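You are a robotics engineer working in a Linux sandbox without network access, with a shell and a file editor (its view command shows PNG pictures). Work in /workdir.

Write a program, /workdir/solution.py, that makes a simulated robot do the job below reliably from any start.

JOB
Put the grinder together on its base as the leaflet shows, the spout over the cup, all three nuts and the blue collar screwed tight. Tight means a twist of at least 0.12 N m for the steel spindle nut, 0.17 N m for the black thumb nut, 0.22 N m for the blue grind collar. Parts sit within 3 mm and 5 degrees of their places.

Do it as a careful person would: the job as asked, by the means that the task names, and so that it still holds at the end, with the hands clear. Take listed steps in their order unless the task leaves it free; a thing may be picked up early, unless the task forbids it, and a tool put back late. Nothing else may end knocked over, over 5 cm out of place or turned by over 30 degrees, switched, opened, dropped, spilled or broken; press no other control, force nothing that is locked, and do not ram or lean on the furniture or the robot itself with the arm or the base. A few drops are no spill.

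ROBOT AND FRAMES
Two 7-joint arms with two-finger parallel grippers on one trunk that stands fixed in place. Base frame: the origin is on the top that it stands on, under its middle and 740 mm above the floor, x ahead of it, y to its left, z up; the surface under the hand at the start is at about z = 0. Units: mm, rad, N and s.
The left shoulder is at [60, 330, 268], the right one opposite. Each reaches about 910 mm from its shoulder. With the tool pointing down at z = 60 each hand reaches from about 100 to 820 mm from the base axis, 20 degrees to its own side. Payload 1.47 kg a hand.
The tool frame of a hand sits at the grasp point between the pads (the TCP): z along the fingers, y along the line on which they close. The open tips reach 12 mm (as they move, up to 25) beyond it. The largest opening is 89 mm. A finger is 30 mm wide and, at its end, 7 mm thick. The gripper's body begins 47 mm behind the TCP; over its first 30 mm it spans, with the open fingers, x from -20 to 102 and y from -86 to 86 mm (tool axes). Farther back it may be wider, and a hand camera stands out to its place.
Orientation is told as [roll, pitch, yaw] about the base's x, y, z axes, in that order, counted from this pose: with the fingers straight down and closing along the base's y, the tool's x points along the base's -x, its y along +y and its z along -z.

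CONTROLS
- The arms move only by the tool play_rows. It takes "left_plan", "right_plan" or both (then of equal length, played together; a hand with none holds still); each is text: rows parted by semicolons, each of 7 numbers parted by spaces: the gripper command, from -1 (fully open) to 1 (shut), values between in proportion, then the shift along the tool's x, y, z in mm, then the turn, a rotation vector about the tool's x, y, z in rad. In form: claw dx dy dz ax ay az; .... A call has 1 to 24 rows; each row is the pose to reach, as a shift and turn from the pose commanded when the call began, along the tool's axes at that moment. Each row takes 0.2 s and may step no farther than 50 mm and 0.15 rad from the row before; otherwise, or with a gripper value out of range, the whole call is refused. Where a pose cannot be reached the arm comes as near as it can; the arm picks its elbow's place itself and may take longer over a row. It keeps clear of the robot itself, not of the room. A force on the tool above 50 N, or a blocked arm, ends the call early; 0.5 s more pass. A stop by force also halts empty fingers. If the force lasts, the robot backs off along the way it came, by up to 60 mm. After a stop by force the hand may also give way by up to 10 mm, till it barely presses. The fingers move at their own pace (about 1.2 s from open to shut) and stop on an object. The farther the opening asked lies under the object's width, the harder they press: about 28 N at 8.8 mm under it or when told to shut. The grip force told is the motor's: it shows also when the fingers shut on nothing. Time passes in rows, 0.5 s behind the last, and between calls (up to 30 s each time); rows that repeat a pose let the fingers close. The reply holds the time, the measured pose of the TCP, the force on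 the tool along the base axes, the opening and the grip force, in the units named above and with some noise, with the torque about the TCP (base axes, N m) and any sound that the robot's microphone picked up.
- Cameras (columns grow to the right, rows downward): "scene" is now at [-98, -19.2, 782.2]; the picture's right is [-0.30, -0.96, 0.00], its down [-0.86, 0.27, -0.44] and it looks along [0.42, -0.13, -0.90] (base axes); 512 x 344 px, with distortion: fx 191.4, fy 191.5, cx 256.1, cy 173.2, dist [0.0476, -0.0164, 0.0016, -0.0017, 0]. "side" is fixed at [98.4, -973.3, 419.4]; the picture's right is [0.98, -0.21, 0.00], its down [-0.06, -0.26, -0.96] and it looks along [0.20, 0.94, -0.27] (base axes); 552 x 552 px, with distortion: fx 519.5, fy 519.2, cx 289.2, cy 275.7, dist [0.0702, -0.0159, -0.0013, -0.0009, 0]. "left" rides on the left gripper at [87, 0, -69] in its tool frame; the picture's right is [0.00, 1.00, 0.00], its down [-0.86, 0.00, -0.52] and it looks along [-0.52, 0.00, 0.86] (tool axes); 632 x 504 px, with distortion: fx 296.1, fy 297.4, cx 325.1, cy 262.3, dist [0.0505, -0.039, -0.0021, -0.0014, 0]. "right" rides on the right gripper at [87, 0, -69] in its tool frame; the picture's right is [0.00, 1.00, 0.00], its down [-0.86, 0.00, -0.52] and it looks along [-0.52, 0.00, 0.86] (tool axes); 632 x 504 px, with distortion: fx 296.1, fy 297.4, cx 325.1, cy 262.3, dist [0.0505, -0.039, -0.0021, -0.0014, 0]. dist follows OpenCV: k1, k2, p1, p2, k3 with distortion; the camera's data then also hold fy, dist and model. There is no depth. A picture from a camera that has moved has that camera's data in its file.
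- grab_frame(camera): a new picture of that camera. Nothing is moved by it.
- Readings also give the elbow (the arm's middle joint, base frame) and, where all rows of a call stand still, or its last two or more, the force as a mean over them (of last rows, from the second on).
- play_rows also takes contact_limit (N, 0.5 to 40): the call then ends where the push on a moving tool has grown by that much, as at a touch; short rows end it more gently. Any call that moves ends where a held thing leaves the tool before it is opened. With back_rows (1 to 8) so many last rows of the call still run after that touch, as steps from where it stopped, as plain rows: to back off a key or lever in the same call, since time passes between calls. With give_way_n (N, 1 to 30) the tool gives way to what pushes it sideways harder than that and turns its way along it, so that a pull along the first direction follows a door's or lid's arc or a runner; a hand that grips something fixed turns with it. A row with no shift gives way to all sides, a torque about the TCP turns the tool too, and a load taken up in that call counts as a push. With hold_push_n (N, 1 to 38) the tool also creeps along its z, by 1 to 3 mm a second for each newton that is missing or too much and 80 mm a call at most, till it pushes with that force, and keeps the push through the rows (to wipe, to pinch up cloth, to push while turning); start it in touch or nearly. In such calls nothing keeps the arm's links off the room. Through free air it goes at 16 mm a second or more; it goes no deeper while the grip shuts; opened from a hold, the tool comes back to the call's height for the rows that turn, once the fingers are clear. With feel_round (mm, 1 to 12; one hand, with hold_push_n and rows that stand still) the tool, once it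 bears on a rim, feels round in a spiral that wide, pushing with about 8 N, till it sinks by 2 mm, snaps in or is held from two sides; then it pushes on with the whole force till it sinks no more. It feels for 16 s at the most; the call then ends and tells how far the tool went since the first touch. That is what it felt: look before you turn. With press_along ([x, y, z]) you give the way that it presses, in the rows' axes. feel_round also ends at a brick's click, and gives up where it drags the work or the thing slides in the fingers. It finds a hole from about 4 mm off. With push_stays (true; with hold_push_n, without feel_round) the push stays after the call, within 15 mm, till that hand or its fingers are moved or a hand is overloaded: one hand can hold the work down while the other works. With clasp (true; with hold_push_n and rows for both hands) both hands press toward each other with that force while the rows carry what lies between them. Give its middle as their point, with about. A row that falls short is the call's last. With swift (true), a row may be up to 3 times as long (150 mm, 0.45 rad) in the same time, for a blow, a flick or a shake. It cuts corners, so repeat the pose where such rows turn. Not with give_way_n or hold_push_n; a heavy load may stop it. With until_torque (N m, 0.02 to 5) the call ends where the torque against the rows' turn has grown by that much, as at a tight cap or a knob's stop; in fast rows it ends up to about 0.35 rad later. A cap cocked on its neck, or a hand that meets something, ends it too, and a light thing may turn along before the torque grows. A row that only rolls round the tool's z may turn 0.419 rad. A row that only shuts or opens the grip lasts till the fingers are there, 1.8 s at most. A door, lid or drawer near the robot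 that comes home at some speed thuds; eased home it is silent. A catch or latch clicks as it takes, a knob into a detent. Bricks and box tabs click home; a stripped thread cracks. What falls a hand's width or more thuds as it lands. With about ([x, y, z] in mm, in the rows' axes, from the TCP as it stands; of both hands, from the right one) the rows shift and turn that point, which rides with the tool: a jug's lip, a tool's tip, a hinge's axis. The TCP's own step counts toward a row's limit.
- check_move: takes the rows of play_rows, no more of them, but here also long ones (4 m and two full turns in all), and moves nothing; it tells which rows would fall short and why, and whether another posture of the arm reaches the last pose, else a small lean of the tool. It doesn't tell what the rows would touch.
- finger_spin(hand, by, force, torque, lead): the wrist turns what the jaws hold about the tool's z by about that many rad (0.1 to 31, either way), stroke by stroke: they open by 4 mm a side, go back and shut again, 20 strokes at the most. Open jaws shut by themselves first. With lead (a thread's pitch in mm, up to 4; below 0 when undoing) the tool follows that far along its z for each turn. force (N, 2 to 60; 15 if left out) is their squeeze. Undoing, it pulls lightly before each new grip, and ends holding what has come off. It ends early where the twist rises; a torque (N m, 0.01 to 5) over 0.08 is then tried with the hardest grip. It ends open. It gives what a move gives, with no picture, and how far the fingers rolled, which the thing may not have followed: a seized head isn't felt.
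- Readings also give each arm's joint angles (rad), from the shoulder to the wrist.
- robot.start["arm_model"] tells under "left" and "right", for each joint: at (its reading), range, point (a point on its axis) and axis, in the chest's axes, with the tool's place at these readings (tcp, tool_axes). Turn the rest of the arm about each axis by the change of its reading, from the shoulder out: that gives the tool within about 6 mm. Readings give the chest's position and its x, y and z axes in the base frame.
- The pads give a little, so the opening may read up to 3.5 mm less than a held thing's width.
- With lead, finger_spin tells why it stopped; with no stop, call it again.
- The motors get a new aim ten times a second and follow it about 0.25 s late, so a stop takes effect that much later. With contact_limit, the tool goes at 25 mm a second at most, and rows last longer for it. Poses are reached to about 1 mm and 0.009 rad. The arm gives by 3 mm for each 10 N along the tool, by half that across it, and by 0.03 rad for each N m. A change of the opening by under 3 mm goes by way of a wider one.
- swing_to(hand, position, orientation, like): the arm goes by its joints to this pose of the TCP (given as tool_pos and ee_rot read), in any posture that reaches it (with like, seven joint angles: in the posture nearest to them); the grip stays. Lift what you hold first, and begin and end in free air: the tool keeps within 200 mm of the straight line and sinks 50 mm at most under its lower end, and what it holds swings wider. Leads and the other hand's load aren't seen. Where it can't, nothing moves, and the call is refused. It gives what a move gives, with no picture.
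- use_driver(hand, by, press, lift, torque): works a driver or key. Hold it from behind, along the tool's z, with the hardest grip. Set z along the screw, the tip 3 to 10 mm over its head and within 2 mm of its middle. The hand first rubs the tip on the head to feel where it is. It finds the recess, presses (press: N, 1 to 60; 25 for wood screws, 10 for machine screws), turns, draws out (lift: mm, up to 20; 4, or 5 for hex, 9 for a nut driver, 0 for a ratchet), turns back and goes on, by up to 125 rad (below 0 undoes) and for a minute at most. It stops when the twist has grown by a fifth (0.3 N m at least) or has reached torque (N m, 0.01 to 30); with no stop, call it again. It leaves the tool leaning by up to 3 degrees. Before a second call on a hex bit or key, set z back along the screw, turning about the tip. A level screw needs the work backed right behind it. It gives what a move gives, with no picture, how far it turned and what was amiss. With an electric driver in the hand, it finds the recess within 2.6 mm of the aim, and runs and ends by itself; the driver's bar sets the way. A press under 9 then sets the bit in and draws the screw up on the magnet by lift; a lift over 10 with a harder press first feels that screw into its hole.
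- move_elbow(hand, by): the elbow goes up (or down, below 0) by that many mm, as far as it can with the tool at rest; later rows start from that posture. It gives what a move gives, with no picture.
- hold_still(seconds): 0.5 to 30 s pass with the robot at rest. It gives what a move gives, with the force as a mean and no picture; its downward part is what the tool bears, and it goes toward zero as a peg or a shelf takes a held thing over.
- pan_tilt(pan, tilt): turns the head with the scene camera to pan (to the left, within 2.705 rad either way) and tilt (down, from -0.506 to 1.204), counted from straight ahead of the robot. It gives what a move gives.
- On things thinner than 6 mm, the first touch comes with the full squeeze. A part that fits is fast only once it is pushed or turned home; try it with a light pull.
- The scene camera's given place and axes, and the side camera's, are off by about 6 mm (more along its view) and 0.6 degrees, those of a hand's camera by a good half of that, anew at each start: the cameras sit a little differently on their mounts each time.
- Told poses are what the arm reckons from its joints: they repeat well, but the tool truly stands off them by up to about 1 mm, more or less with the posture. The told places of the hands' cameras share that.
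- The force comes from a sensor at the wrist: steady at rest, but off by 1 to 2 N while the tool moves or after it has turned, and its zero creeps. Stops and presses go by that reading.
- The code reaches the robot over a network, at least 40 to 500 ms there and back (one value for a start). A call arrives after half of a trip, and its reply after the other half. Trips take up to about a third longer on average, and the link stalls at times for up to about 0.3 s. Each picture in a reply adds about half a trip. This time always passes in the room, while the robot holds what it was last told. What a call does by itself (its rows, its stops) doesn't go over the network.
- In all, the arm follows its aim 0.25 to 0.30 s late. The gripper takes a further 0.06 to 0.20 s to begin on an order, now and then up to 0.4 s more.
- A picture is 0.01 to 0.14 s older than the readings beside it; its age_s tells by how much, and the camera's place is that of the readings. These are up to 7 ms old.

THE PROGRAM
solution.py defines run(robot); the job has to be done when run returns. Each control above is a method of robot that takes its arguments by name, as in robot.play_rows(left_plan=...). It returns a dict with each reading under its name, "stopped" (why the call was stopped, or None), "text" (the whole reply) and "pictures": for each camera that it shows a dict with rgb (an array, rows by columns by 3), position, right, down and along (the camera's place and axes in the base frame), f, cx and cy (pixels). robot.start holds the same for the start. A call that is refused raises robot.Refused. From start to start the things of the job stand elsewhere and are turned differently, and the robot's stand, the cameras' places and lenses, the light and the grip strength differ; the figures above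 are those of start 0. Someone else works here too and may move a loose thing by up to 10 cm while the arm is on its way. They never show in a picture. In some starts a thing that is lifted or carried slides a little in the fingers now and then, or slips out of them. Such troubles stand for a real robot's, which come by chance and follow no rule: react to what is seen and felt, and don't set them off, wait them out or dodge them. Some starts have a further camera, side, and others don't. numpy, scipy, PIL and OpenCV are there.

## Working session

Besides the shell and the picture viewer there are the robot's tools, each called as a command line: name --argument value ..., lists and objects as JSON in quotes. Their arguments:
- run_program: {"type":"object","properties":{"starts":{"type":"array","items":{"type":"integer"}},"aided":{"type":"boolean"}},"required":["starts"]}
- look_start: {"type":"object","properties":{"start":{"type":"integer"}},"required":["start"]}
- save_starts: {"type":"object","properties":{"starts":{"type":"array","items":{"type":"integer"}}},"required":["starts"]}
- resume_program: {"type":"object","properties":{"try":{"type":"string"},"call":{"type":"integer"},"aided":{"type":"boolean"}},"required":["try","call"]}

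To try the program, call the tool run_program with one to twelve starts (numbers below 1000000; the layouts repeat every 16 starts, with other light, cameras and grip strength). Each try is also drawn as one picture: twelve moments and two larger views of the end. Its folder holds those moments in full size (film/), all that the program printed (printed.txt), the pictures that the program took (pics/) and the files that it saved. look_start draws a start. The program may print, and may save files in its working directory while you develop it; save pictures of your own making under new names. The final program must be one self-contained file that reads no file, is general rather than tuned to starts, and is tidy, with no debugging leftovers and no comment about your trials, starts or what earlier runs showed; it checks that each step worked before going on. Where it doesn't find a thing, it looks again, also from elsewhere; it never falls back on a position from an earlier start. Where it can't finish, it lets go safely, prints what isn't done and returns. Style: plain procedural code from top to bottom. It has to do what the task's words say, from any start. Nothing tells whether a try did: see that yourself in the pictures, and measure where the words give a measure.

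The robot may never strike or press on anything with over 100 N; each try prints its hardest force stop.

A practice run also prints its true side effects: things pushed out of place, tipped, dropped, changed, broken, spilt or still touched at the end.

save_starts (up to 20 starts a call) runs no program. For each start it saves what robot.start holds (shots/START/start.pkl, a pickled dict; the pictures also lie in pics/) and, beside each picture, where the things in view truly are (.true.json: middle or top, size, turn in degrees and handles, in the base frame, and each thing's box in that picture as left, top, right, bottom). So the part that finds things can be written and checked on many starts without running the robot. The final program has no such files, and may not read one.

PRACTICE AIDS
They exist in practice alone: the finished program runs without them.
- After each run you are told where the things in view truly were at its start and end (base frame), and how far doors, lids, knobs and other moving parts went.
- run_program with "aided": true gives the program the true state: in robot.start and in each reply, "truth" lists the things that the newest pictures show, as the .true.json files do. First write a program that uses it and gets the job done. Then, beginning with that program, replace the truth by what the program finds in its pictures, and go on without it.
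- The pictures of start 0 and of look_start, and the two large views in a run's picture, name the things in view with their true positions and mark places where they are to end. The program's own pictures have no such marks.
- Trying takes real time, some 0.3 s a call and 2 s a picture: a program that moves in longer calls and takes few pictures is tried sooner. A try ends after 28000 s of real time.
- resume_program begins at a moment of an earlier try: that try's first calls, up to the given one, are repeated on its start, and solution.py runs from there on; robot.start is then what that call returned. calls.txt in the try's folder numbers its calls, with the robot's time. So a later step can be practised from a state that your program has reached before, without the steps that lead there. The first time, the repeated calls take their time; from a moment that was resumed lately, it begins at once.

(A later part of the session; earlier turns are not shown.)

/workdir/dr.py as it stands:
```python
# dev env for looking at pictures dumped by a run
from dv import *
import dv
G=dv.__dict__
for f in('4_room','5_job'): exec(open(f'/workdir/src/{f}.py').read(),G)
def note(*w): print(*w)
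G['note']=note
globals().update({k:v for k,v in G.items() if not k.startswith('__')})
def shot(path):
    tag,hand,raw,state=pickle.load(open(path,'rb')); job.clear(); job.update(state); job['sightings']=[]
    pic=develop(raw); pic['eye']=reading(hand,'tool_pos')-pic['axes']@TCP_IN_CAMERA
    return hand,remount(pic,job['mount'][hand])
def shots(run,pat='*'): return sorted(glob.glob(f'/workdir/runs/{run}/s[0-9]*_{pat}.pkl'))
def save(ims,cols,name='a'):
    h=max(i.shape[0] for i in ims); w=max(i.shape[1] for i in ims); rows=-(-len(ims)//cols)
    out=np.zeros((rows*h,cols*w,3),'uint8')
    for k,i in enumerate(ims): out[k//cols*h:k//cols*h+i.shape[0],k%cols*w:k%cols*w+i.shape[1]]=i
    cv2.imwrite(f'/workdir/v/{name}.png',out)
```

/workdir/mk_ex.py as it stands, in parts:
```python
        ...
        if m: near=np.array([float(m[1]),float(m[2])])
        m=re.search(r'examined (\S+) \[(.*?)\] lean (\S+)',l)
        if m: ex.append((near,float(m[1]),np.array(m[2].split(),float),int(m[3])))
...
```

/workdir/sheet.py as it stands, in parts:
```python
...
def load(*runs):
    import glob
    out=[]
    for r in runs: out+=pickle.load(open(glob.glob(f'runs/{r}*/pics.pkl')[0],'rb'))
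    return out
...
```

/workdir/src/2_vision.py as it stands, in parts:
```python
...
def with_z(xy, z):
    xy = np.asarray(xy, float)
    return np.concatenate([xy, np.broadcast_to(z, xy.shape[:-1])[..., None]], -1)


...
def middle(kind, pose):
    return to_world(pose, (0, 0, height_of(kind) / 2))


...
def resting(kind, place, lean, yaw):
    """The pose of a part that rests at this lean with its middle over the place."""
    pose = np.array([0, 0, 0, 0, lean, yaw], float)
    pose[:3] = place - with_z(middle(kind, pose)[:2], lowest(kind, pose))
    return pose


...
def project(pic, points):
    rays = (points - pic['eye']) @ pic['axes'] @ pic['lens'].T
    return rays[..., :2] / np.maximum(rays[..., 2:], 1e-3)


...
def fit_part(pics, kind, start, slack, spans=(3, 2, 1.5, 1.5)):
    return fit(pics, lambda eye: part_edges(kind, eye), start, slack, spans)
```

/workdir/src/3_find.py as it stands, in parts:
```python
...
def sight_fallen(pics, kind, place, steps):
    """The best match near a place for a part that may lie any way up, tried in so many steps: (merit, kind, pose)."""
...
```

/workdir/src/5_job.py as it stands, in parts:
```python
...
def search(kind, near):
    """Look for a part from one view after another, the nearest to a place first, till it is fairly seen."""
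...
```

run_program --starts '[0,1,5,6,10]' --aided true

```text
start 0: the program ran to its end; ended at 1441 s after 614 calls; force stops 0; side effects: none; picture: runs/024_start0/film.png
truly, at the start (base frame, mm): copper grounds cup middle [239.0, 116.0, 29.0], turned 176.0 degrees; brass bush middle [524.0, -392.0, 4.0], turned -79.0 degrees; white sweeper wheel middle [323.0, -269.0, 5.0], turned -26.0 degrees; cone burr middle [190.0, -183.0, 9.0], turned 165.0 degrees; green feed worm middle [316.0, -359.0, 6.0], turned -177.0 degrees; burr housing middle [413.0, 71.0, 28.0], turned 13.0 degrees; grey ring burr middle [302.0, 196.0, 19.0], turned 14.0 degrees; red throat seal middle [141.0, -52.0, 8.0], turned 122.0 degrees; clear bean hopper middle [226.0, -349.0, 34.0], turned 78.0 degrees; yellow finger guard middle [163.0, 180.0, 13.0], turned -107.0 degrees; black hopper lid middle [32.0, -178.0, 13.0], turned 30.0 degrees; steel spindle nut middle [383.0, -266.0, 7.0], turned 75.0 degrees; black thumb nut middle [271.0, 277.0, 8.0], turned -4.0 degrees; black thumb nut middle [126.0, -168.0, 8.0], turned 91.0 degrees; blue grind collar middle [471.0, -83.0, 16.0], turned 82.0 degrees; grinder base middle [315.0, -100.0, 72.0], turned -90.0 degrees
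truly, at the end (base frame, mm): copper grounds cup middle [421.0, 261.0, 29.0], turned -101.0 degrees; brass bush middle [526.0, -394.0, 4.0], turned -75.0 degrees; white sweeper wheel middle [323.0, -269.0, 5.0], turned -26.0 degrees; cone burr middle [190.0, -183.0, 9.0], turned 165.0 degrees; green feed worm middle [316.0, -359.0, 6.0], turned -177.0 degrees; burr housing middle [413.0, 71.0, 28.0], turned 13.0 degrees; grey ring burr middle [302.0, 196.0, 19.0], turned 14.0 degrees; red throat seal middle [141.0, -52.0, 8.0], turned 122.0 degrees; clear bean hopper middle [226.0, -349.0, 34.0], turned 78.0 degrees; yellow finger guard middle [163.0, 180.0, 13.0], turned -107.0 degrees; black hopper lid middle [32.0, -178.0, 13.0], turned 30.0 degrees; steel spindle nut middle [383.0, -266.0, 7.0], turned 75.0 degrees; black thumb nut middle [271.0, 277.0, 8.0], turned -4.0 degrees; black thumb nut middle [126.0, -168.0, 8.0], turned 91.0 degrees; blue grind collar middle [482.0, -278.0, 16.0], turned 36.0 degrees
FAILED collar the collar could not be picked up
FAILED cup the cup could not be picked up

start 1: the program ran to its end; ended at 537 s after 231 calls; force stops 0; side effects: none; picture: runs/024_start1/film.png
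truly, at the start (base frame, mm): copper grounds cup middle [285.0, 77.0, 29.0], turned 59.0 degrees; brass bush middle [373.0, -267.0, 4.0], turned 113.0 degrees; white sweeper wheel middle [192.0, -248.0, 5.0], turned 43.0 degrees; cone burr middle [477.0, -137.0, 9.0], turned 49.0 degrees; green feed worm middle [197.0, -354.0, 6.0], turned -36.0 degrees; burr housing middle [445.0, 132.0, 28.0], turned -72.0 degrees; grey ring burr middle [284.0, -259.0, 19.0], turned -4.0 degrees; red throat seal middle [142.0, -27.0, 8.0], turned -51.0 degrees; clear bean hopper middle [450.0, -307.0, 34.0], turned -88.0 degrees; yellow finger guard middle [321.0, 185.0, 13.0], turned 95.0 degrees; black hopper lid middle [334.0, -465.0, 13.0], turned -43.0 degrees; steel spindle nut middle [110.0, -223.0, 7.0], turned -130.0 degrees; black thumb nut middle [395.0, 345.0, 8.0], turned 116.0 degrees; black thumb nut middle [315.0, 275.0, 8.0], turned -144.0 degrees; blue grind collar middle [150.0, -132.0, 16.0], turned -18.0 degrees; grinder base middle [315.0, -100.0, 72.0], turned -90.0 degrees
truly, at the end (base frame, mm): copper grounds cup middle [241.0, 111.0, 29.0], turned 52.0 degrees; brass bush middle [373.0, -267.0, 4.0], turned 113.0 degrees; white sweeper wheel middle [192.0, -248.0, 5.0], turned 43.0 degrees; cone burr middle [477.0, -137.0, 9.0], turned 49.0 degrees; green feed worm middle [197.0, -354.0, 6.0], turned -36.0 degrees; burr housing middle [445.0, 132.0, 28.0], turned -72.0 degrees; grey ring burr middle [284.0, -259.0, 19.0], turned -4.0 degrees; red throat seal middle [142.0, -27.0, 8.0], turned -51.0 degrees; clear bean hopper middle [450.0, -307.0, 34.0], turned -88.0 degrees; yellow finger guard middle [321.0, 185.0, 13.0], turned 95.0 degrees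; black hopper lid middle [334.0, -465.0, 13.0], turned -43.0 degrees; steel spindle nut middle [110.0, -223.0, 7.0], turned -130.0 degrees; black thumb nut middle [395.0, 345.0, 8.0], turned 116.0 degrees; black thumb nut middle [315.0, 275.0, 8.0], turned -144.0 degrees; blue grind collar middle [450.0, -430.0, 16.0], turned -141.0 degrees
recovered collar [(array([ 454., -423.,   16.]), 0)] 99
recovered cup [(array([243., 111.,  29.]), 0)] 238

start 5: the program ran to its end; ended at 440 s after 201 calls; force stops 0; side effects: none; picture: runs/024_start5/film.png
truly, at the start (base frame, mm): copper grounds cup middle [464.0, 36.0, 29.0], turned 105.0 degrees; brass bush middle [341.0, -429.0, 4.0], turned -45.0 degrees; white sweeper wheel middle [177.0, -308.0, 5.0], turned 169.0 degrees; cone burr middle [300.0, -373.0, 9.0], turned -68.0 degrees; green feed worm middle [120.0, -135.0, 6.0], turned 172.0 degrees; burr housing middle [504.0, 217.0, 28.0], turned 142.0 degrees; grey ring burr middle [146.0, -45.0, 19.0], turned 155.0 degrees; red throat seal middle [246.0, 57.0, 8.0], turned -180.0 degrees; clear bean hopper middle [481.0, -74.0, 34.0], turned -60.0 degrees; yellow finger guard middle [115.0, 179.0, 13.0], turned -43.0 degrees; black hopper lid middle [397.0, -531.0, 13.0], turned 57.0 degrees; steel spindle nut middle [465.0, -267.0, 7.0], turned 108.0 degrees; black thumb nut middle [230.0, 336.0, 8.0], turned -145.0 degrees; black thumb nut middle [259.0, 277.0, 8.0], turned 6.0 degrees; blue grind collar middle [392.0, -291.0, 16.0], turned -95.0 degrees; grinder base middle [315.0, -100.0, 72.0], turned -90.0 degrees
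truly, at the end (base frame, mm): copper grounds cup middle [331.0, 79.0, 29.0], turned 6.0 degrees; brass bush middle [341.0, -429.0, 4.0], turned -45.0 degrees; white sweeper wheel middle [177.0, -308.0, 5.0], turned 169.0 degrees; cone burr middle [300.0, -373.0, 9.0], turned -68.0 degrees; green feed worm middle [120.0, -135.0, 6.0], turned 172.0 degrees; burr housing middle [504.0, 217.0, 28.0], turned 142.0 degrees; grey ring burr middle [146.0, -45.0, 19.0], turned 155.0 degrees; red throat seal middle [246.0, 57.0, 8.0], turned -180.0 degrees; clear bean hopper middle [481.0, -74.0, 34.0], turned -60.0 degrees; yellow finger guard middle [115.0, 179.0, 13.0], turned -43.0 degrees; black hopper lid middle [397.0, -531.0, 13.0], turned 57.0 degrees; steel spindle nut middle [465.0, -267.0, 7.0], turned 108.0 degrees; black thumb nut middle [230.0, 336.0, 8.0], turned -145.0 degrees; black thumb nut middle [259.0, 277.0, 8.0], turned 6.0 degrees; blue grind collar middle [387.0, -311.0, 16.0], turned -166.0 degrees
recovered collar [(array([ 388., -310.,   16.]), 0)] 94
recovered cup [(array([330.,  83.,  29.]), 0)] 177

start 6: the program ran to its end; ended at 290 s after 140 calls; force stops 0; side effects: none; picture: runs/024_start6/film.png
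truly, at the start (base frame, mm): copper grounds cup middle [177.0, -45.0, 29.0], turned -162.0 degrees; brass bush middle [218.0, -325.0, 4.0], turned 172.0 degrees; white sweeper wheel middle [206.0, -408.0, 5.0], turned 67.0 degrees; cone burr middle [331.0, -323.0, 9.0], turned 143.0 degrees; green feed worm middle [157.0, -292.0, 6.0], turned 124.0 degrees; burr housing middle [439.0, 168.0, 28.0], turned 116.0 degrees; grey ring burr middle [183.0, 284.0, 19.0], turned -97.0 degrees; red throat seal middle [169.0, 156.0, 8.0], turned -131.0 degrees; clear bean hopper middle [309.0, -420.0, 34.0], turned -140.0 degrees; yellow finger guard middle [286.0, 147.0, 13.0], turned 113.0 degrees; black hopper lid middle [474.0, -127.0, 13.0], turned 113.0 degrees; steel spindle nut middle [538.0, -424.0, 7.0], turned 80.0 degrees; black thumb nut middle [206.0, 28.0, 8.0], turned 152.0 degrees; black thumb nut middle [473.0, 18.0, 8.0], turned 75.0 degrees; blue grind collar middle [464.0, -277.0, 16.0], turned 164.0 degrees; grinder base middle [315.0, -100.0, 72.0], turned -90.0 degrees
truly, at the end (base frame, mm): copper grounds cup middle [179.0, -39.0, 29.0], turned 167.0 degrees; brass bush middle [218.0, -325.0, 4.0], turned 172.0 degrees; white sweeper wheel middle [206.0, -408.0, 5.0], turned 67.0 degrees; cone burr middle [331.0, -323.0, 9.0], turned 143.0 degrees; green feed worm middle [157.0, -292.0, 6.0], turned 124.0 degrees; burr housing middle [439.0, 168.0, 28.0], turned 116.0 degrees; grey ring burr middle [183.0, 284.0, 19.0], turned -97.0 degrees; red throat seal middle [169.0, 156.0, 8.0], turned -131.0 degrees; clear bean hopper middle [309.0, -420.0, 34.0], turned -140.0 degrees; yellow finger guard middle [286.0, 147.0, 13.0], turned 113.0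 degrees; black hopper lid middle [474.0, -127.0, 13.0], turned 113.0 degrees; steel spindle nut middle [538.0, -424.0, 7.0], turned 80.0 degrees; black thumb nut middle [206.0, 28.0, 8.0], turned 152.0 degrees; black thumb nut middle [473.0, 18.0, 8.0], turned 75.0 degrees; blue grind collar middle [447.0, -310.0, 16.0], turned 176.0 degrees
recovered collar [(array([ 448., -311.,   16.]), 0)] 86
recovered cup [(array([168., -31.,  29.]), 0)] 32

start 10: the program ran to its end; ended at 245 s after 127 calls; force stops 0; side effects: none; picture: runs/024_start10/film.png
truly, at the start (base frame, mm): copper grounds cup middle [195.0, 416.0, 29.0], turned 124.0 degrees; brass bush middle [112.0, 131.0, 4.0], turned -121.0 degrees; white sweeper wheel middle [402.0, -183.0, 5.0], turned 160.0 degrees; cone burr middle [63.0, -164.0, 9.0], turned 114.0 degrees; green feed worm middle [244.0, -242.0, 6.0], turned -78.0 degrees; burr housing middle [433.0, 226.0, 28.0], turned -90.0 degrees; grey ring burr middle [140.0, 49.0, 19.0], turned -5.0 degrees; red throat seal middle [481.0, 383.0, 8.0], turned -71.0 degrees; clear bean hopper middle [450.0, -292.0, 34.0], turned 87.0 degrees; yellow finger guard middle [187.0, 184.0, 13.0], turned 107.0 degrees; black hopper lid middle [309.0, -151.0, 13.0], turned 118.0 degrees; steel spindle nut middle [250.0, -327.0, 7.0], turned 146.0 degrees; black thumb nut middle [316.0, 158.0, 8.0], turned 6.0 degrees; black thumb nut middle [183.0, 335.0, 8.0], turned -97.0 degrees; blue grind collar middle [173.0, -89.0, 16.0], turned -101.0 degrees; grinder base middle [315.0, 0.0, 72.0], turned -90.0 degrees
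truly, at the end (base frame, mm): copper grounds cup middle [330.0, 390.0, 29.0], turned 14.0 degrees; brass bush middle [112.0, 131.0, 4.0], turned -121.0 degrees; white sweeper wheel middle [402.0, -183.0, 5.0], turned 160.0 degrees; cone burr middle [63.0, -164.0, 9.0], turned 114.0 degrees; green feed worm middle [244.0, -242.0, 6.0], turned -78.0 degrees; burr housing middle [433.0, 226.0, 28.0], turned -90.0 degrees; grey ring burr middle [140.0, 49.0, 19.0], turned -5.0 degrees; red throat seal middle [481.0, 383.0, 8.0], turned -71.0 degrees; clear bean hopper middle [450.0, -292.0, 34.0], turned 87.0 degrees; yellow finger guard middle [187.0, 184.0, 13.0], turned 107.0 degrees; black hopper lid middle [309.0, -151.0, 13.0], turned 118.0 degrees; steel spindle nut middle [250.0, -327.0, 7.0], turned 146.0 degrees; black thumb nut middle [316.0, 158.0, 8.0], turned 6.0 degrees; black thumb nut middle [183.0, 335.0, 8.0], turned -97.0 degrees; blue grind collar middle [180.0, -90.0, 16.0], turned -68.0 degrees
recovered collar [(array([173., -89.,  16.]), 0)] 10
recovered cup [(array([331., 389.,  29.]), 0)] 79
```

```bash
cd /workdir && sed -n '/PART collar/,$p' runs/024_start0/notes.txt | grep -v "close \[" | cut -c1-190 | head -120
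```

```text
[92] PART collar
[100]   grip collar right r 480 roll 0.6 tilt -0.6 room 12
[108]   low [25.13 -0.34 39.63] dz 0.3 shift [ 0.24  0.04 -0.16] 0.47
[110]   shut 52.4 [25.04 -0.   40.05] shift [ 0.39 -0.03 -0.27] 0.0 0.45
[120]   stop play_rows stopped in row 15 (right hand): the force on the tool changed by as much as was asked; the commanded pose now lies on the row's line, as far along as 
[120]   set down [ 435.97 -352.9    30.63    1.25    1.3 ] [-0.07  1.5  -0.13 -0.   -0.01] 52.4
[122] DROP collar
[126]   straighten [-0.24  0.64 -0.42  2.29  1.32  1.59 -2.96] [ 0.03 -0.2  -0.08  2.49 -0.02  0.85 -1.29]
[142]   examined 0.56 [ 444.02 -327.79   30.33] lean 114 lowest -1.1
[142]     truth [([444.0, -327.0, 30.0], 114)]
[142]   grip collar right r 390 roll -2.0 tilt -0.6 room 21
[156]   low [-1.09  0.22 13.91] dz 0.3 shift [-0.54  0.02  0.37] 0.5
[158]   shut 67.2 [-1.13  0.13 13.93] shift [-0.47  0.02  0.32] -0.2 0.48
[163]   stop play_rows stopped in row 19 (right hand): the held thing left the tool; the commanded pose is now the measured one
[163]   set down [ 341.23 -482.65   30.63   -2.53    1.3 ] [ 6.87  4.55 81.77  6.31 -0.1 ] 0.0
[166]   LOST collar between [ 450.14 -314.56] [ 335.4  -487.25]
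[170]   straighten [-0.24  0.48  0.24  2.06 -0.66  1.76  2.86] [-0.59 -0.39  0.11  2.67  0.06  0.86  1.99]
[232]   straighten [-0.7   0.1   0.54  2.17 -0.07  0.89 -1.52] [-0.17  0.08  0.01  2.17  0.    0.89 -1.57]
[240]   examined 0.69 [ 526.97 -404.79   15.79] lean 180 lowest -0.2
[240]     truth [([527.0, -405.0, 16.0], 180)]
[240]   grip collar right r 473 roll -3.0 tilt -0.3 room 97
[256]   low [ 5.29 -0.06  2.13] dz -0.2 shift [ 0.39  0.07 -0.12] 0.49
[258]   shut 67.7 [ 5.16 -0.05  2.38] shift [ 0.69 -0.04 -0.21] 0.0 0.43
[268]   stop play_rows stopped in row 15 (right hand): the force on the tool changed by as much as was asked; the commanded pose now lies on the row's line, as far along as 
[268]   set down [ 392.51 -396.88   29.36   -2.21    1.27] [ 0.29 -0.22  0.14  6.28 -0.  ] 67.7
[274]   straighten [ 0.35  0.75 -0.1   1.94 -0.59  1.6   2.83] [-0.29 -0.33  0.1   2.62  0.04  0.84  1.98]
[287]   straighten [ 0.35 -0.44 -0.59  2.62 -0.3   0.92 -1.32] [-0.22 -0.37 -0.04  2.63 -0.02  0.87 -1.55]
[298]   straighten [-0.72 -0.41  0.46  2.63  0.23  0.89  1.39] [-0.35 -0.37  0.09  2.63  0.04  0.87  1.54]
[299]   examined 0.07 [ 372.92 -437.25   37.45] lean 67 lowest 0.3
[299]     truth [([355.0, -465.0, 16.0], 180)]
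[324]   straighten [ 0.13 -0.47 -0.55  2.65 -0.31  0.92 -1.32] [-0.3  -0.4  -0.13  2.66 -0.06  0.89 -1.52]
[335]   straighten [-0.83 -0.43  0.4   2.65  0.21  0.9   1.41] [-0.55 -0.4   0.12  2.66  0.06  0.88  1.52]
[336]   examined 0.7 [ 354.92 -465.     16.04] lean 180 lowest 0.0
[336]     truth [([355.0, -465.0, 16.0], 180)]
[336]   grip collar right r 324 roll 0.2 tilt -0.3 room 50
[352]   low [4.92 0.24 3.2 ] dz 0.5 shift [-0.01 -0.09  0.  ] 0.48
[354]   shut 67.7 [4.82 0.28 3.55] shift [-0.17 -0.13  0.05] -0.0 0.37
[364]   stop play_rows stopped in row 15 (right hand): the force on the tool changed by as much as was asked; the commanded pose now lies on the row's line, as far along as 
[365]   stop play_rows stopped in row 2 (right hand): the force on the tool changed by as much as was asked; the commanded pose now lies on the row's line, as far along as t
[365]   set down [ 356.77 -463.22   29.65    0.79    1.27] [ 0.53  0.02  2.25 -0.    0.  ] 67.2
[372]   straighten [ 0.72 -1.16 -2.1   2.62  0.1   0.64 -2.21] [-0.32 -0.38 -0.11  2.67 -0.05  0.85 -1.17]
[386]   examined 0.3 [ 396.8  -424.05   16.11] lean 0 lowest 0.1
[386]     truth [([408.0, -417.0, 16.0], 180)]
[416]   examined 0.64 [ 406.85 -417.77   15.95] lean 180 lowest -0.0
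[416]     truth [([408.0, -417.0, 16.0], 180)]
[416]   grip collar right r 358 roll 0.2 tilt -0.3 room 43
[432]   low [ 4.44 -0.18  2.72] dz 0.1 shift [ 0.6  -0.08 -0.18] 0.45
[434]   shut 66.8 [ 4.46 -0.17  3.13] shift [ 0.27  0.1  -0.08] 0.1 0.35
[445]   stop play_rows stopped in row 15 (right hand): the force on the tool changed by as much as was asked; the commanded pose now lies on the row's line, as far along as 
[445]   set down [ 387.8  -433.45   30.24    0.91    1.27] [-0.    0.55 -0.34  0.   -0.  ] 66.8
[451]   straighten [ 1.17 -0.84 -2.21  2.53  0.71  0.78 -2.64] [-0.25 -0.31 -0.05  2.61 -0.02  0.85 -1.19]
[466]   examined 0.1 [ 417.05 -392.55   36.49] lean 46 lowest 1.2
[466]     truth [([426.0, -369.0, 16.0], 180)]
[495]   examined 0.68 [ 425.16 -369.17   16.1 ] lean 180 lowest 0.1
[495]     truth [([426.0, -369.0, 16.0], 180)]
[495]   grip collar right r 367 roll 0.0 tilt -0.3 room 43
[511]   low [ 3.97 -0.46  2.35] dz -0.5 shift [ 0.2  -0.24 -0.06] 0.41
[513]   shut 67.7 [ 3.87 -0.43  2.7 ] shift [-0.05  0.6   0.01] -0.1 0.38
[523]   stop play_rows stopped in row 15 (right hand): the force on the tool changed by as much as was asked; the commanded pose now lies on the row's line, as far along as 
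[523]   set down [ 418.92 -373.43   30.6     1.09    1.27] [-0.02  0.83 -0.6  -0.   -0.  ] 67.2
[531]   straighten [ 0.12  0.78 -0.85  2.41  1.54  1.83 -3.02] [-0.05 -0.25 -0.07  2.55 -0.02  0.84 -1.18]
[547]   examined 0.05 [ 443.14 -330.31   32.12] lean 45 lowest -3.0
[547]     truth [([444.0, -296.0, 16.0], 180)]
[578]   examined 0.7 [ 443.24 -296.47   16.  ] lean 180 lowest 0.0
[578]     truth [([444.0, -296.0, 16.0], 180)]
[578]   grip collar right r 385 roll 0.0 tilt -0.3 room 17
[594]   low [4.67 0.31 2.54] dz -0.0 shift [ 0.26 -0.16 -0.08] 0.45
[596]   shut 67.2 [4.84 0.32 2.69] shift [ 0.68 -0.31 -0.21] -0.0 0.38
[606]   stop play_rows stopped in row 15 (right hand): the force on the tool changed by as much as was asked; the commanded pose now lies on the row's line, as far along as 
[606]   set down [ 478.62 -313.55   29.64    1.25    1.27] [ 0.38  0.65  0.16 -0.    0.01] 67.2
[612]   straighten [-0.02  0.68 -0.5   2.25  1.49  1.6  -2.9 ] [ 0.1  -0.06 -0.06  2.35 -0.01  0.84 -1.2 ]
[628]   examined 0.06 [ 509.67 -272.05   32.66] lean 91 lowest -1.0
[628]     truth [([506.0, -240.0, 16.0], 180)]
[651]   straighten [ 0.61  0.3  -0.47  2.04  0.17  0.84 -2.96] [ 0.04  0.22  0.12  2.02 -0.04  0.9  -2.81]
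[664]   examined 0.72 [ 505.54 -240.33   15.89] lean 180 lowest -0.1
[664]     truth [([506.0, -240.0, 16.0], 180)]
[664]   check [ 507.7  -240.64   40.71    3.     -0.3 ] right hand would fall short: row 14, 15, 16, 17 (row 14: joint 7 at its end (1 is at the shoulder); short by 0.0 mm and 0.716 rad; ano
[664]   grip collar right r 454 roll -3.0 tilt -0.3 room 38
[680]   low [ 5.   -0.06  1.89] dz -0.5 shift [ 0.57 -0.03 -0.18] 0.52
[682]   shut 66.8 [4.94 0.   2.12] shift [ 0.75  0.05 -0.24] -0.0 0.45
[692]   stop play_rows stopped in row 16 (right hand): the force on the tool changed by as much as was asked; the commanded pose now lies on the row's line, as far along as 
[692]   set down [ 392.36 -397.16   29.45   -2.21    1.27] [-0.16  0.16 -0.15  6.28 -0.  ] 66.8
[698]   straighten [ 0.38  0.76 -0.13  1.94 -0.58  1.59  2.81] [-0.29 -0.33  0.09  2.63  0.04  0.84  1.99]
[711]   straighten [ 0.33 -0.43 -0.58  2.62 -0.29  0.91 -1.33] [-0.22 -0.37 -0.03  2.63 -0.01  0.87 -1.56]
[722]   straighten [-0.73 -0.42  0.47  2.63  0.23  0.9   1.38] [-0.34 -0.37  0.09  2.64  0.04  0.88  1.53]
[723]   examined 0.1 [ 361.9  -437.79   33.97] lean 48 lowest -1.6
[723]     truth [([352.0, -462.0, 16.0], 180)]
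[749]   straighten [ 0.15 -0.48 -0.56  2.66 -0.32  0.92 -1.32] [-0.3  -0.41 -0.12  2.67 -0.06  0.88 -1.52]
[760]   straighten [-0.83 -0.45  0.41  2.67  0.22  0.9   1.39] [-0.55 -0.42  0.12  2.68  0.06  0.88  1.52]
[761]   examined 0.69 [ 351.68 -461.72   16.06] lean 180 lowest 0.1
[761]     truth [([352.0, -462.0, 16.0], 180)]
[761]   grip collar right r 320 roll 0.2 tilt -0.3 room 45
[778]   low [5.39 0.06 2.82] dz 0.3 shift [ 0.18 -0.15 -0.06] 0.42
[780]   shut 66.8 [5.57 0.11 2.66] shift [-0.23 -0.53  0.07] 0.0 0.39
[790]   stop play_rows stopped in row 15 (right hand): the force on the tool changed by as much as was asked; the commanded pose now lies on the row's line, as far along as 
[790]   set down [ 357.33 -462.88   28.6     0.79    1.27] [ 0.27  0.18  0.7  -0.   -0.  ] 66.8
[796]   straighten [ 0.71 -1.18 -2.1   2.62  0.06  0.63 -2.18] [-0.31 -0.38 -0.11  2.67 -0.06  0.85 -1.16]
[811]   examined 0.19 [ 395.47 -423.93   36.43] lean 46 lowest 1.1
[811]     truth [([405.0, -405.0, 16.0], 180)]
[844]   examined 0.71 [ 404.37 -405.31   15.92] lean 180 lowest -0.1
[844]     truth [([405.0, -405.0, 16.0], 180)]
[844]   grip collar right r 353 roll 0.2 tilt -0.3 room 43
[860]   low [ 4.29 -0.24  2.12] dz -0.5 shift [ 0.4  -0.2  -0.13] 0.44
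[862]   shut 67.2 [ 4.08 -0.24  2.51] shift [ 0.09  0.15 -0.03] 0.0 0.38
[872]   stop play_rows stopped in row 15 (right hand): the force on the tool changed by as much as was asked; the commanded pose now lies on the row's line, as far along as 
[872]   set down [ 388.51 -403.1    30.43    0.99    1.27] [-0.31  1.   -0.03  0.    0.  ] 67.2
[878]   straighten [ 1.2  -0.87 -2.19  2.56  0.65  0.77 -2.6 ] [-0.07 -0.35 -0.14  2.63 -0.06  0.85 -1.16]
[894]   examined 0.06 [ 421.   -360.96   34.8 ] lean 46 lowest -0.5
[894]     truth [([441.0, -341.0, 16.0], 180)]
[924]   examined 0.7 [ 440.88 -341.3    15.81] lean 180 lowest -0.2
[924]     truth [([441.0, -341.0, 16.0], 180)]
[924]   grip collar right r 381 roll 0.0 tilt -0.3 room 34
[940]   low [ 4.69 -0.43  2.42] dz -0.1 shift [ 0.4  -0.22 -0.12] 0.46
[942]   shut 67.7 [ 4.71 -0.53  2.84] shift [ 0.12  0.57 -0.04] 0.0 0.36
[952]   set down [ 449.13 -343.88   29.94    1.17    1.27] [ 0.27 -0.52  0.26  0.    0.  ] 67.7
[954] FAILED collar the collar could not be picked up
[954] PART cup
[963]   grip cup left r 279 roll 0.4 tilt -0.6 room 23
[970]   low [34.81 -0.64 53.75] dz 0.1 shift [-0.59  0.18  0.41] 0.75
[972]   shut 52.0 [34.63 -0.   54.12] shift [-0.42  0.18  0.29] 0.0 0.71
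```

```bash
cd /workdir && for s in 1 5 6 10; do echo == $s; sed -n '/PART collar/,$p' runs/024_start$s/notes.txt | grep -E "PART|DROP|grip|set down|examined|truth|LOST|left the|RECOV|FAILED|shut" | cut -c1-130; done | head -150
```

```text
== 1
[100] PART collar
[112]   grip collar right r 218 roll -0.6 tilt -0.6 room 14
[123]   shut 52.8 [24.67 -0.   39.58] shift [-0.83 -0.11  0.56] 0.0 0.45
[135]   set down [ 459.94 -443.78   30.63    1.82    1.3 ] [-0.24  0.18  0.27 -0.   -0.  ] 52.8
[137] DROP collar
[161]   examined 0.55 [ 450.22 -415.22   31.11] lean 115 lowest -0.2
[161]     truth [([450.0, -415.0, 30.0], 115)]
[161]   grip collar right r 394 roll -1.2 tilt -0.6 room 41
[178]   shut 67.6 [-1.69 -0.38 13.68] shift [-0.91  0.28  0.62] 0.3 0.51
[193]   set down [ 451.35 -442.9    30.63    1.75    1.3 ] [ 0.55  0.4   0.77  0.01 -0.  ] 67.6
[217]   examined 0.72 [ 453.51 -423.2    14.74] lean 0 lowest -1.3
[217]     truth [([453.0, -423.0, 16.0], 0)]
[217]   grip collar right r 404 roll 0.2 tilt 0.0 room 22
[236]   shut 53.6 [-0.4  0.  43.6] shift [ 1.28 -0.1  -0.  ] 0.0 0.54
[236] RECOVERED collar [(array([ 454., -423.,   16.]), 0)] 99
[244]   set down [ 449.13 -430.53   43.72   -0.25    0.  ] [ 0.27 -0.07 -0.22  0.   -0.  ] 53.6
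[246] PART cup
[254]   grip cup left r 339 roll 0.4 tilt -0.6 room 16
[265]   shut 51.5 [34.06 -0.   53.88] shift [-1.57  0.26  1.07] 0.0 0.58
[270]   stop play_rows stopped in row 9 (left hand): the held thing left the tool; the commanded pose is now the measured one
[270]   set down [252.85  82.05  30.63   1.27   1.3 ] [ 26.85  -4.85 120.67  -1.39  -1.54] 0.0
[273]   LOST cup between [284.99  76.83] [289.29  76.06]
[285] DROP cup
[318]   examined 0.58 [223.4  -21.78  24.14] lean 90 lowest -2.0
[318]     truth [([223.0, -22.0, 26.0], 90)]
[318]   grip cup right r 320 roll -0.1 tilt 0.0 room 7
[336]   shut 50.7 [-38.55  -0.46  12.27] shift [-1.48  0.09 -0.  ] 0.1 0.48
[347]   set down [299.12  50.02  47.52  -0.19   1.3 ] [ 0.88 -0.32 -0.02  0.    0.01] 50.7
[382]   examined 0.74 [290.63  51.62  27.77] lean 180 lowest -1.2
[382]     truth [([291.0, 52.0, 29.0], 180)]
[382]   grip cup left r 362 roll -2.2 tilt -0.6 room 16
[397]   shut 52.0 [-8.54  0.5  -9.07] shift [-0.13 -0.72  0.09] 0.0 0.7
[400]   stop play_rows stopped in row 8 (left hand): the held thing left the tool; the commanded pose is now the measured one
[400]   set down [169.81  79.91  30.63  -3.12   1.3 ] [ 94.19 -27.41 105.07   6.31  -1.56] 0.0
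[404]   LOST cup between [290.63  51.62] [260.03  52.8 ]
[456]   examined 0.58 [221.24  39.88  25.08] lean 90 lowest -0.9
[456]     truth [([221.0, 40.0, 26.0], 90)]
[456]   grip cup left r 322 roll 1.3 tilt 0.0 room 43
[469]   shut 51.2 [-38.08  -1.22  12.11] shift [0.04 0.74 0.  ] 0.1 0.77
[479]   set down [241.38 108.55  46.78   1.12   1.3 ] [ 0.92  0.35 -0.28 -0.   -0.  ] 51.2
[508]   examined 0.84 [243.12 111.42  29.24] lean 0 lowest 0.2
[508]     truth [([243.0, 112.0, 29.0], 0)]
[508]   grip cup left r 285 roll 0.4 tilt 0.0 room 37
[523]   shut 51.2 [-0.36 -0.   60.4 ] shift [-0.69 -0.31 -0.  ] 0.0 0.73
[523] RECOVERED cup [(array([243., 111.,  29.]), 0)] 238
[531]   set down [241.17 110.13  60.55  -0.88   0.  ] [ 0.13  0.17  0.05 -0.   -0.  ] 51.2
== 5
[88] PART collar
[94]   grip collar right r 334 roll 0.0 tilt -0.6 room 27
[104]   shut 52.6 [24.55 -0.   39.91] shift [ 0.19 -0.22 -0.13] 0.0 0.5
[116]   set down [ 408.89 -351.29   30.63    2.06    1.3 ] [ 0.71 -0.91  0.47 -0.   -0.  ] 52.6
[117] DROP collar
[139]   examined 0.56 [ 398.4  -328.54   30.41] lean 114 lowest -1.1
[139]     truth [([398.0, -329.0, 30.0], 114)]
[139]   grip collar right r 330 roll -1.0 tilt -0.6 room 30
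[154]   shut 67.1 [-1.67 -0.21 13.9 ] shift [-1.44 -0.16  0.99] -0.2 0.39
[168]   set down [ 394.1  -322.82   30.63    2.06    1.3 ] [-0.1   0.72  0.27  0.   -0.  ] 67.1
[194]   examined 0.75 [ 388.64 -309.13   14.92] lean 0 lowest -1.1
[194]     truth [([388.0, -309.0, 16.0], 0)]
[194]   grip collar right r 329 roll 0.0 tilt 0.0 room 45
[211]   shut 53.0 [-0.22 -0.   43.1 ] shift [ 0.1  -0.09  0.  ] 0.0 0.48
[211] RECOVERED collar [(array([ 388., -310.,   16.]), 0)] 94
[218]   set down [ 388.1  -311.46   43.17    0.06    0.  ] [-0.8   0.06 -0.07 -0.   -0.  ] 53.0
[219] PART cup
[228]   grip cup left r 501 roll 1.6 tilt -0.6 room 33
[237]   shut 51.5 [34.75 -0.   54.37] shift [-0.36  0.    0.24] 0.0 0.63
[249]   set down [349.08 167.45  30.63  -1.89   1.3 ] [ 0.52 -0.05  1.27  6.28  0.  ] 51.5
[251] DROP cup
[276]   examined 0.58 [341.58 132.15  25.04] lean 88 lowest -1.9
[276]     truth [([342.0, 132.0, 26.0], 90)]
[276]   grip cup left r 337 roll -1.4 tilt 0.0 room 35
[292]   shut 51.1 [-38.48  -0.12  13.36] shift [ 0.32 -0.01  0.  ] 0.5 0.41
[301]   set down [330.62 111.31  46.87  -1.89   1.3 ] [-1.02 -0.11 -0.17  6.28  0.  ] 51.1
[323]   examined 0.7 [332.68 118.82  27.69] lean 180 lowest -1.3
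[323]     truth [([333.0, 120.0, 29.0], 180)]
[323]   grip cup left r 345 roll 0.4 tilt -0.6 room 39
[337]   shut 51.5 [-9.06 -0.02 -8.22] shift [ 0.22 -0.16 -0.15] 0.0 0.65
[348]   set down [357.2   98.7   30.91  -1.84   1.3 ] [-0.5   0.3   0.79  6.29 -0.  ] 51.5
[374]   examined 0.58 [352.95  68.83  24.8 ] lean 89 lowest -1.5
[374]     truth [([353.0, 70.0, 26.0], 90)]
[374]   grip cup left r 380 roll -1.2 tilt 0.0 room 4
[384]   shut 51.5 [-37.94   0.14  12.79] shift [-0.06 -0.46  0.  ] -0.4 0.67
[392]   set down [330.72  80.78  46.75  -1.95   1.3 ] [-0.62  0.62  0.05  6.29 -0.  ] 51.5
[414]   examined 0.81 [329.63  81.92  28.7 ] lean 0 lowest -0.3
[414]     truth [([330.0, 83.0, 29.0], 0)]
[414]   grip cup left r 366 roll 0.4 tilt 0.0 room 29
[428]   shut 51.5 [-0.47  0.   60.1 ] shift [0.59 0.02 0.  ] 0.0 0.69
[428] RECOVERED cup [(array([330.,  83.,  29.]), 0)] 177
[434]   set down [330.13  78.49  60.19  -0.75   0.  ] [ 0.67 -0.19  0.11 -0.    0.  ] 51.5
== 6
[89] PART collar
[95]   grip collar right r 408 roll 1.0 tilt -0.6 room 16
[104]   shut 53.2 [24.69 -0.   40.05] shift [ 0.02 -0.06 -0.02] 0.0 0.48
[114]   set down [ 436.8  -324.78   30.63    1.33    1.3 ] [ 0.1   0.28  0.67  0.   -0.  ] 53.2
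[116] DROP collar
[136]   examined 0.57 [ 439.86 -298.87   30.19] lean 114 lowest -1.3
[136]     truth [([440.0, -298.0, 30.0], 114)]
[136]   grip collar right r 389 roll 1.0 tilt 1.1 room 16
[154]   shut 67.3 [-1.25  0.2  16.99] shift [ 0.17 -0.43  0.34] 0.3 0.59
[165]   set down [ 450.71 -300.79   22.92    1.25   -0.6 ] [ 0.09 -0.11  2.18  0.   -0.  ] 67.3
[185]   examined 0.75 [ 447.99 -311.54   14.55] lean 0 lowest -1.5
[185]     truth [([448.0, -311.0, 16.0], 0)]
[185]   grip collar right r 388 roll 0.0 tilt 0.0 room 62
[202]   shut 53.6 [-0.81  0.   42.8 ] shift [ 0.4  -0.27 -0.  ] 0.0 0.52
[202] RECOVERED collar [(array([ 448., -311.,   16.]), 0)] 86
[209]   set down [ 448.35 -310.89   42.92    0.05    0.  ] [-0.65  0.09 -0.12  0.   -0.  ] 53.6
[210] PART cup
[218]   grip cup right r 308 roll -0.6 tilt -0.6 room 23
[226]   shut 51.7 [33.67  0.   54.51] shift [-0.71 -0.27  0.48] 0.0 0.75
[229]   stop play_rows stopped in row 8 (right hand): the held thing left the tool; the commanded pose is now the measured one
[229]   set down [239.71  61.9   30.63  -0.19   1.3 ] [-48.41 -84.7  121.87   0.63  -1.54] 0.0
[232]   LOST cup between [178.16 -45.07] [199.69 -18.97]
[241] DROP cup
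[262]   examined 0.81 [168.61 -31.77  28.93] lean 0 lowest -0.1
[262]     truth [([168.0, -32.0, 29.0], 0)]
[262]   grip cup right r 317 roll -0.6 tilt 0.0 room 33
[273]   shut 51.1 [-0.44  0.   59.8 ] shift [-0.24 -0.12 -0.  ] 0.0 0.8
[273] RECOVERED cup [(array([168., -31.,  29.]), 0)] 32
[281]   set down [179.91 -39.03  59.87  -0.02   0.  ] [-0.21  0.03 -0.17  0.    0.  ] 51.1
== 10
[88] PART collar
[98]   grip collar right r 266 roll -0.6 tilt -0.6 room 14
[106] DROP collar
[108]   grip collar right r 266 roll -0.6 tilt 0.0 room 27
[117]   shut 52.8 [-0.11  0.   42.7 ] shift [ 0.27  0.16 -0.  ] 0.0 0.5
[117] RECOVERED collar [(array([173., -89.,  16.]), 0)] 10
[124]   set down [180.26 -89.69  42.83   1.11   0.  ] [-0.26 -0.21  0.17 -0.   -0.  ] 52.8
[126] PART cup
[134]   grip cup left r 161 roll -0.2 tilt -0.6 room 33
[143]   shut 51.1 [34.1   0.   54.09] shift [-1.09 -0.15  0.75] 0.0 0.65
[153]   set down [296.63 440.98  30.63  -0.98   1.3 ] [-0.23  0.72  0.67 -0.    0.  ] 51.1
[155] DROP cup
[177]   examined 0.58 [317.22 413.52  25.55] lean 90 lowest -0.6
[177]     truth [([317.0, 413.0, 26.0], 90)]
[177]   grip cup left r 279 roll 1.9 tilt 0.0 room 70
[188]   shut 50.9 [-38.37  -0.13  12.12] shift [-0.13  0.36 -0.  ] 0.3 0.61
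[197]   set down [330.57 388.65  46.95   1.42   1.3 ] [-0.27  0.75 -0.25  0.    0.01] 50.9
[222]   examined 0.82 [330.85 388.7   28.78] lean 0 lowest -0.2
[222]     truth [([331.0, 389.0, 29.0], 0)]
[222]   grip cup left r 277 roll -0.2 tilt 0.0 room 85
[234]   shut 52.0 [-0.68  0.   59.6 ] shift [-0.18 -0.02 -0.  ] 0.0 0.79
[234] RECOVERED cup [(array([331., 389.,  29.]), 0)] 79
[241]   set down [331.32 390.22  59.67   0.22   0.  ] [-0.42  0.18 -0.07  0.    0.  ] 52.0
```

```bash
cd /workdir && sed -n '/PART cup/,$p' runs/024_start0/notes.txt | grep -E "PART|DROP|grip|set down|examined|truth|LOST|stop|RECOV|FAILED|shut|low " | cut -c1-150 | head -70
```

```text
[954] PART cup
[963]   grip cup left r 279 roll 0.4 tilt -0.6 room 23
[970]   low [34.81 -0.64 53.75] dz 0.1 shift [-0.59  0.18  0.41] 0.75
[972]   shut 52.0 [34.63 -0.   54.12] shift [-0.42  0.18  0.29] 0.0 0.71
[982]   stop play_rows stopped in row 15 (left hand): the force on the tool changed by as much as was asked; the commanded pose now lies on the row's 
[982]   set down [394.65 231.25  30.63  -1.65   1.3 ] [-0.85 -0.05  1.37  6.28  0.  ] 52.0
[983] DROP cup
[1004]   examined 0.58 [393.63 215.43  24.15] lean 88 lowest -3.0
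[1004]     truth [([394.0, 215.0, 26.0], 90)]
[1004]   grip cup left r 347 roll 1.7 tilt 0.7 room 14
[1015]   low [13.44 -0.05 35.09] dz 0.3 shift [ 0.17 -0.31  0.14] 0.45
[1017]   shut 52.0 [13.37 -0.26 35.3 ] shift [0.24 0.7  0.2 ] -1.1 0.48
[1020]   stop play_rows stopped in row 7 (left hand): the held thing left the tool; the commanded pose is now the measured one
[1020]   set down [388.69 238.89  42.61   1.71  -0.6 ] [  3.31 -19.59  91.39  -0.17   1.05] 0.0
[1022]   LOST cup between [396.02 244.31] [391.73 218.15]
[1054]   examined 0.58 [419.35 231.55  24.3 ] lean 89 lowest -2.3
[1054]     truth [([419.0, 231.0, 26.0], 90)]
[1054]   grip cup left r 368 roll 1.7 tilt 0.7 room 15
[1065]   low [13.52  0.48 33.75] dz -0.2 shift [-0.66  0.07 -0.56] 0.55
[1067]   shut 51.6 [13.54  0.4  34.03] shift [-0.04 -0.56 -0.03] 0.8 0.48
[1076]   stop play_rows stopped in row 15 (left hand): the force on the tool changed by as much as was asked; the commanded pose now lies on the row's
[1076]   set down [417.97 237.95  42.16   1.73  -0.6 ] [ 1.03 -0.65 -0.26 -0.    0.  ] 51.6
[1097]   examined 0.72 [418.87 236.04  27.5 ] lean 180 lowest -1.5
[1097]     truth [([419.0, 236.0, 29.0], 180)]
[1097]   grip cup left r 371 roll 0.2 tilt -0.6 room 43
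[1109]   low [-8.91  0.16 -8.93] dz -0.3 shift [-0.19  0.22  0.13] 0.85
[1111]   shut 52.0 [-8.88  0.26 -8.71] shift [-0.15 -0.24  0.11] -0.0 0.79
[1122]   stop play_rows stopped in row 15 (left hand): the force on the tool changed by as much as was asked; the commanded pose now lies on the row's
[1122]   set down [420.96 219.38  30.8   -1.47   1.3 ] [ 0.44 -0.78  0.9   0.    0.  ] 52.0
[1142]   examined 0.55 [427.04 187.69  25.8 ] lean 89 lowest -0.5
[1142]     truth [([427.0, 188.0, 26.0], 90)]
[1142]   grip cup left r 408 roll -1.0 tilt 0.7 room 31
[1155]   low [13.48 -0.88 33.31] dz -0.3 shift [ 0.11 -0.13  0.1 ] 0.58
[1158]   shut 51.1 [13.13 -0.13 33.94] shift [0.18 0.31 0.15] -0.4 0.56
[1167]   stop play_rows stopped in row 15 (left hand): the force on the tool changed by as much as was asked; the commanded pose now lies on the row's
[1167]   set down [420.94 251.86  42.07  -1.39  -0.6 ] [-0.44  0.14  0.53 -0.    0.01] 51.1
[1187]   examined 0.67 [419.77 259.31  27.72] lean 180 lowest -1.3
[1187]     truth [([420.0, 259.0, 29.0], 180)]
[1187]   grip cup left r 367 roll 0.0 tilt -0.6 room 63
[1200]   low [-8.88 -0.36 -8.11] dz 0.3 shift [-0.04  0.17  0.03] 0.86
[1201]   shut 51.1 [-8.93 -0.21 -7.7 ] shift [-0.02  0.33  0.02] -0.0 0.69
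[1212]   stop play_rows stopped in row 15 (left hand): the force on the tool changed by as much as was asked; the commanded pose now lies on the row's
[1212]   set down [421.13 250.38  30.71  -1.39   1.3 ] [ 0.37  0.22  0.39  0.   -0.01] 51.1
[1231]   examined 0.54 [428.77 219.67  25.64] lean 90 lowest -0.5
[1231]     truth [([429.0, 220.0, 26.0], 90)]
[1231]   grip cup left r 399 roll -1.0 tilt 0.7 room 41
[1244]   low [13.63  0.34 34.36] dz 0.5 shift [0.25 0.15 0.22] 0.61
[1247]   shut 51.1 [14.02 -0.09 34.39] shift [0.36 0.14 0.3 ] -0.4 0.56
[1256]   stop play_rows stopped in row 15 (left hand): the force on the tool changed by as much as was asked; the commanded pose now lies on the row's
[1256]   set down [420.9  252.34  43.23  -1.39  -0.6 ] [-0.4   0.56  0.47 -0.   -0.  ] 51.1
[1276]   examined 0.7 [419.48 255.47  27.4 ] lean 180 lowest -1.6
[1276]     truth [([419.0, 255.0, 29.0], 180)]
[1276]   grip cup left r 367 roll 0.2 tilt -0.6 room 63
[1288]   low [-8.92  0.39 -8.66] dz -0.1 shift [-0.25  0.18  0.17] 0.86
[1290]   shut 52.0 [-8.95  0.29 -8.53] shift [-0.2  -0.12  0.14] 0.0 0.74
[1301]   stop play_rows stopped in row 15 (left hand): the force on the tool changed by as much as was asked; the commanded pose now lies on the row's
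[1301]   set down [421.77 249.68  30.91  -1.39   1.3 ] [-0.07 -0.28  0.19  0.   -0.  ] 52.0
[1321]   examined 0.54 [423.71 216.78  25.43] lean 90 lowest -0.7
[1321]     truth [([424.0, 217.0, 26.0], 90)]
[1321]   grip cup left r 395 roll -1.0 tilt 0.7 room 35
[1334]   low [14.06  0.82 33.2 ] dz -0.5 shift [ 0.07 -0.2   0.06] 0.56
[1337]   shut 51.1 [14.24  0.54 33.22] shift [ 0.02 -0.31  0.02] -0.8 0.55
[1346]   set down [421.38 253.27  42.32  -1.39  -0.6 ] [ 0.32  0.43  0.18 -0.   -0.01] 51.1
[1366]   examined 0.7 [421.49 254.71  27.5 ] lean 180 lowest -1.5
[1366]     truth [([421.0, 255.0, 29.0], 180)]
[1366]   grip cup left r 369 roll 0.2 tilt -0.6 room 63
[1378]   low [-8.86 -0.97 -8.26] dz 0.3 shift [-0.19  0.14  0.13] 0.87
[1380]   shut 52.0 [-8.99 -0.87 -7.92] shift [-0.04  0.99  0.03] 0.0 0.78
[1390]   stop play_rows stopped in row 15 (left hand): the force on the tool changed by as much as was asked; the commanded pose now lies on the row's
[1390]   set down [420.52 250.04  31.19  -1.39   1.3 ] [-0.42  0.26 -0.19  0.   -0.  ] 52.0
```

```bash
cd /workdir && cat > t_dir.py <<'EOF'
from dr import *
import re,sys
# triples of close pictures of the lying cup in run 024; the right way is known from what followed
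ims=[]
for run in sorted(glob.glob('runs/024_*')):
    L=open(run+'/notes.txt').read().split('\n'); ex=[]
    for l in L:
        m=re.search(r'examined (\S+) \[(.*?)\] lean (\S+)',l)
        if m: ex.append((float(m[1]),np.array(m[2].split(),float),int(m[3])))
    P=[]
    for p in shots(os.path.basename(run),'close*'):
        st=pickle.load(open(p,'rb'))[3]; kind=os.path.basename(p)[11:-4].replace('_',' ')
        if kind in st['fallen']: P.append((p,kind))
    assert len(P)==3*len(ex)
    for k,e in enumerate(ex):
        if P[3*k][1]!='cup' or abs(e[2]-90)>20: continue
        pics=[shot(p)[1] for p,_ in P[3*k:3*k+3]]
        m,_,pose=sight_fallen(pics,'cup',with_z(e[1][:2],0),8)
        other=resting('cup',with_z(middle('cup',pose)[:2],0),np.pi/2,pose[5]+np.pi)
        q=[fit_part(pics,'cup',p,[2,2,3,0,.15,.1],(6,4,3,2,1.5)) for p in (pose,other)]
        print(run[5:],k,round(m,2),'quality',[round(x[1],2) for x in q],'next',ex[k+1][2] if k+1<len(ex) else None)
        if len(ims)<9 and k in (0,1,2,16,17,18,19,20,21):
            for pic in pics:
                c=middle('cup',pose); u=project(pic,c); s=296*50/np.linalg.norm(c-pic['eye']); kk=150/s
                ims.append(cv2.warpAffine(pic['image'][...,::-1],np.array([[kk,0,150-kk*u[0]],[0,kk,150-kk*u[1]]]),(300,300),flags=cv2.INTER_CUBIC))
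save(ims,3)
EOF
python3 t_dir.py
```

```text
024_start0 18 0.58 quality [np.float64(0.65), np.float64(0.65)] next 89
024_start0 19 0.58 quality [np.float64(0.7), np.float64(0.65)] next 180
024_start0 21 0.55 quality [np.float64(0.67), np.float64(0.68)] next 180
024_start0 23 0.54 quality [np.float64(0.66), np.float64(0.67)] next 180
024_start0 25 0.53 quality [np.float64(0.62), np.float64(0.62)] next 180
024_start0 27 0.55 quality [np.float64(0.66), np.float64(0.65)] next None
024_start1 2 0.58 quality [np.float64(0.65), np.float64(0.68)] next 180
024_start1 4 0.58 quality [np.float64(0.61), np.float64(0.62)] next 0
024_start10 0 0.58 quality [np.float64(0.67), np.float64(0.62)] next 0
024_start5 2 0.57 quality [np.float64(0.61), np.float64(0.69)] next 180
024_start5 4 0.57 quality [np.float64(0.65), np.float64(0.68)] next 0
```

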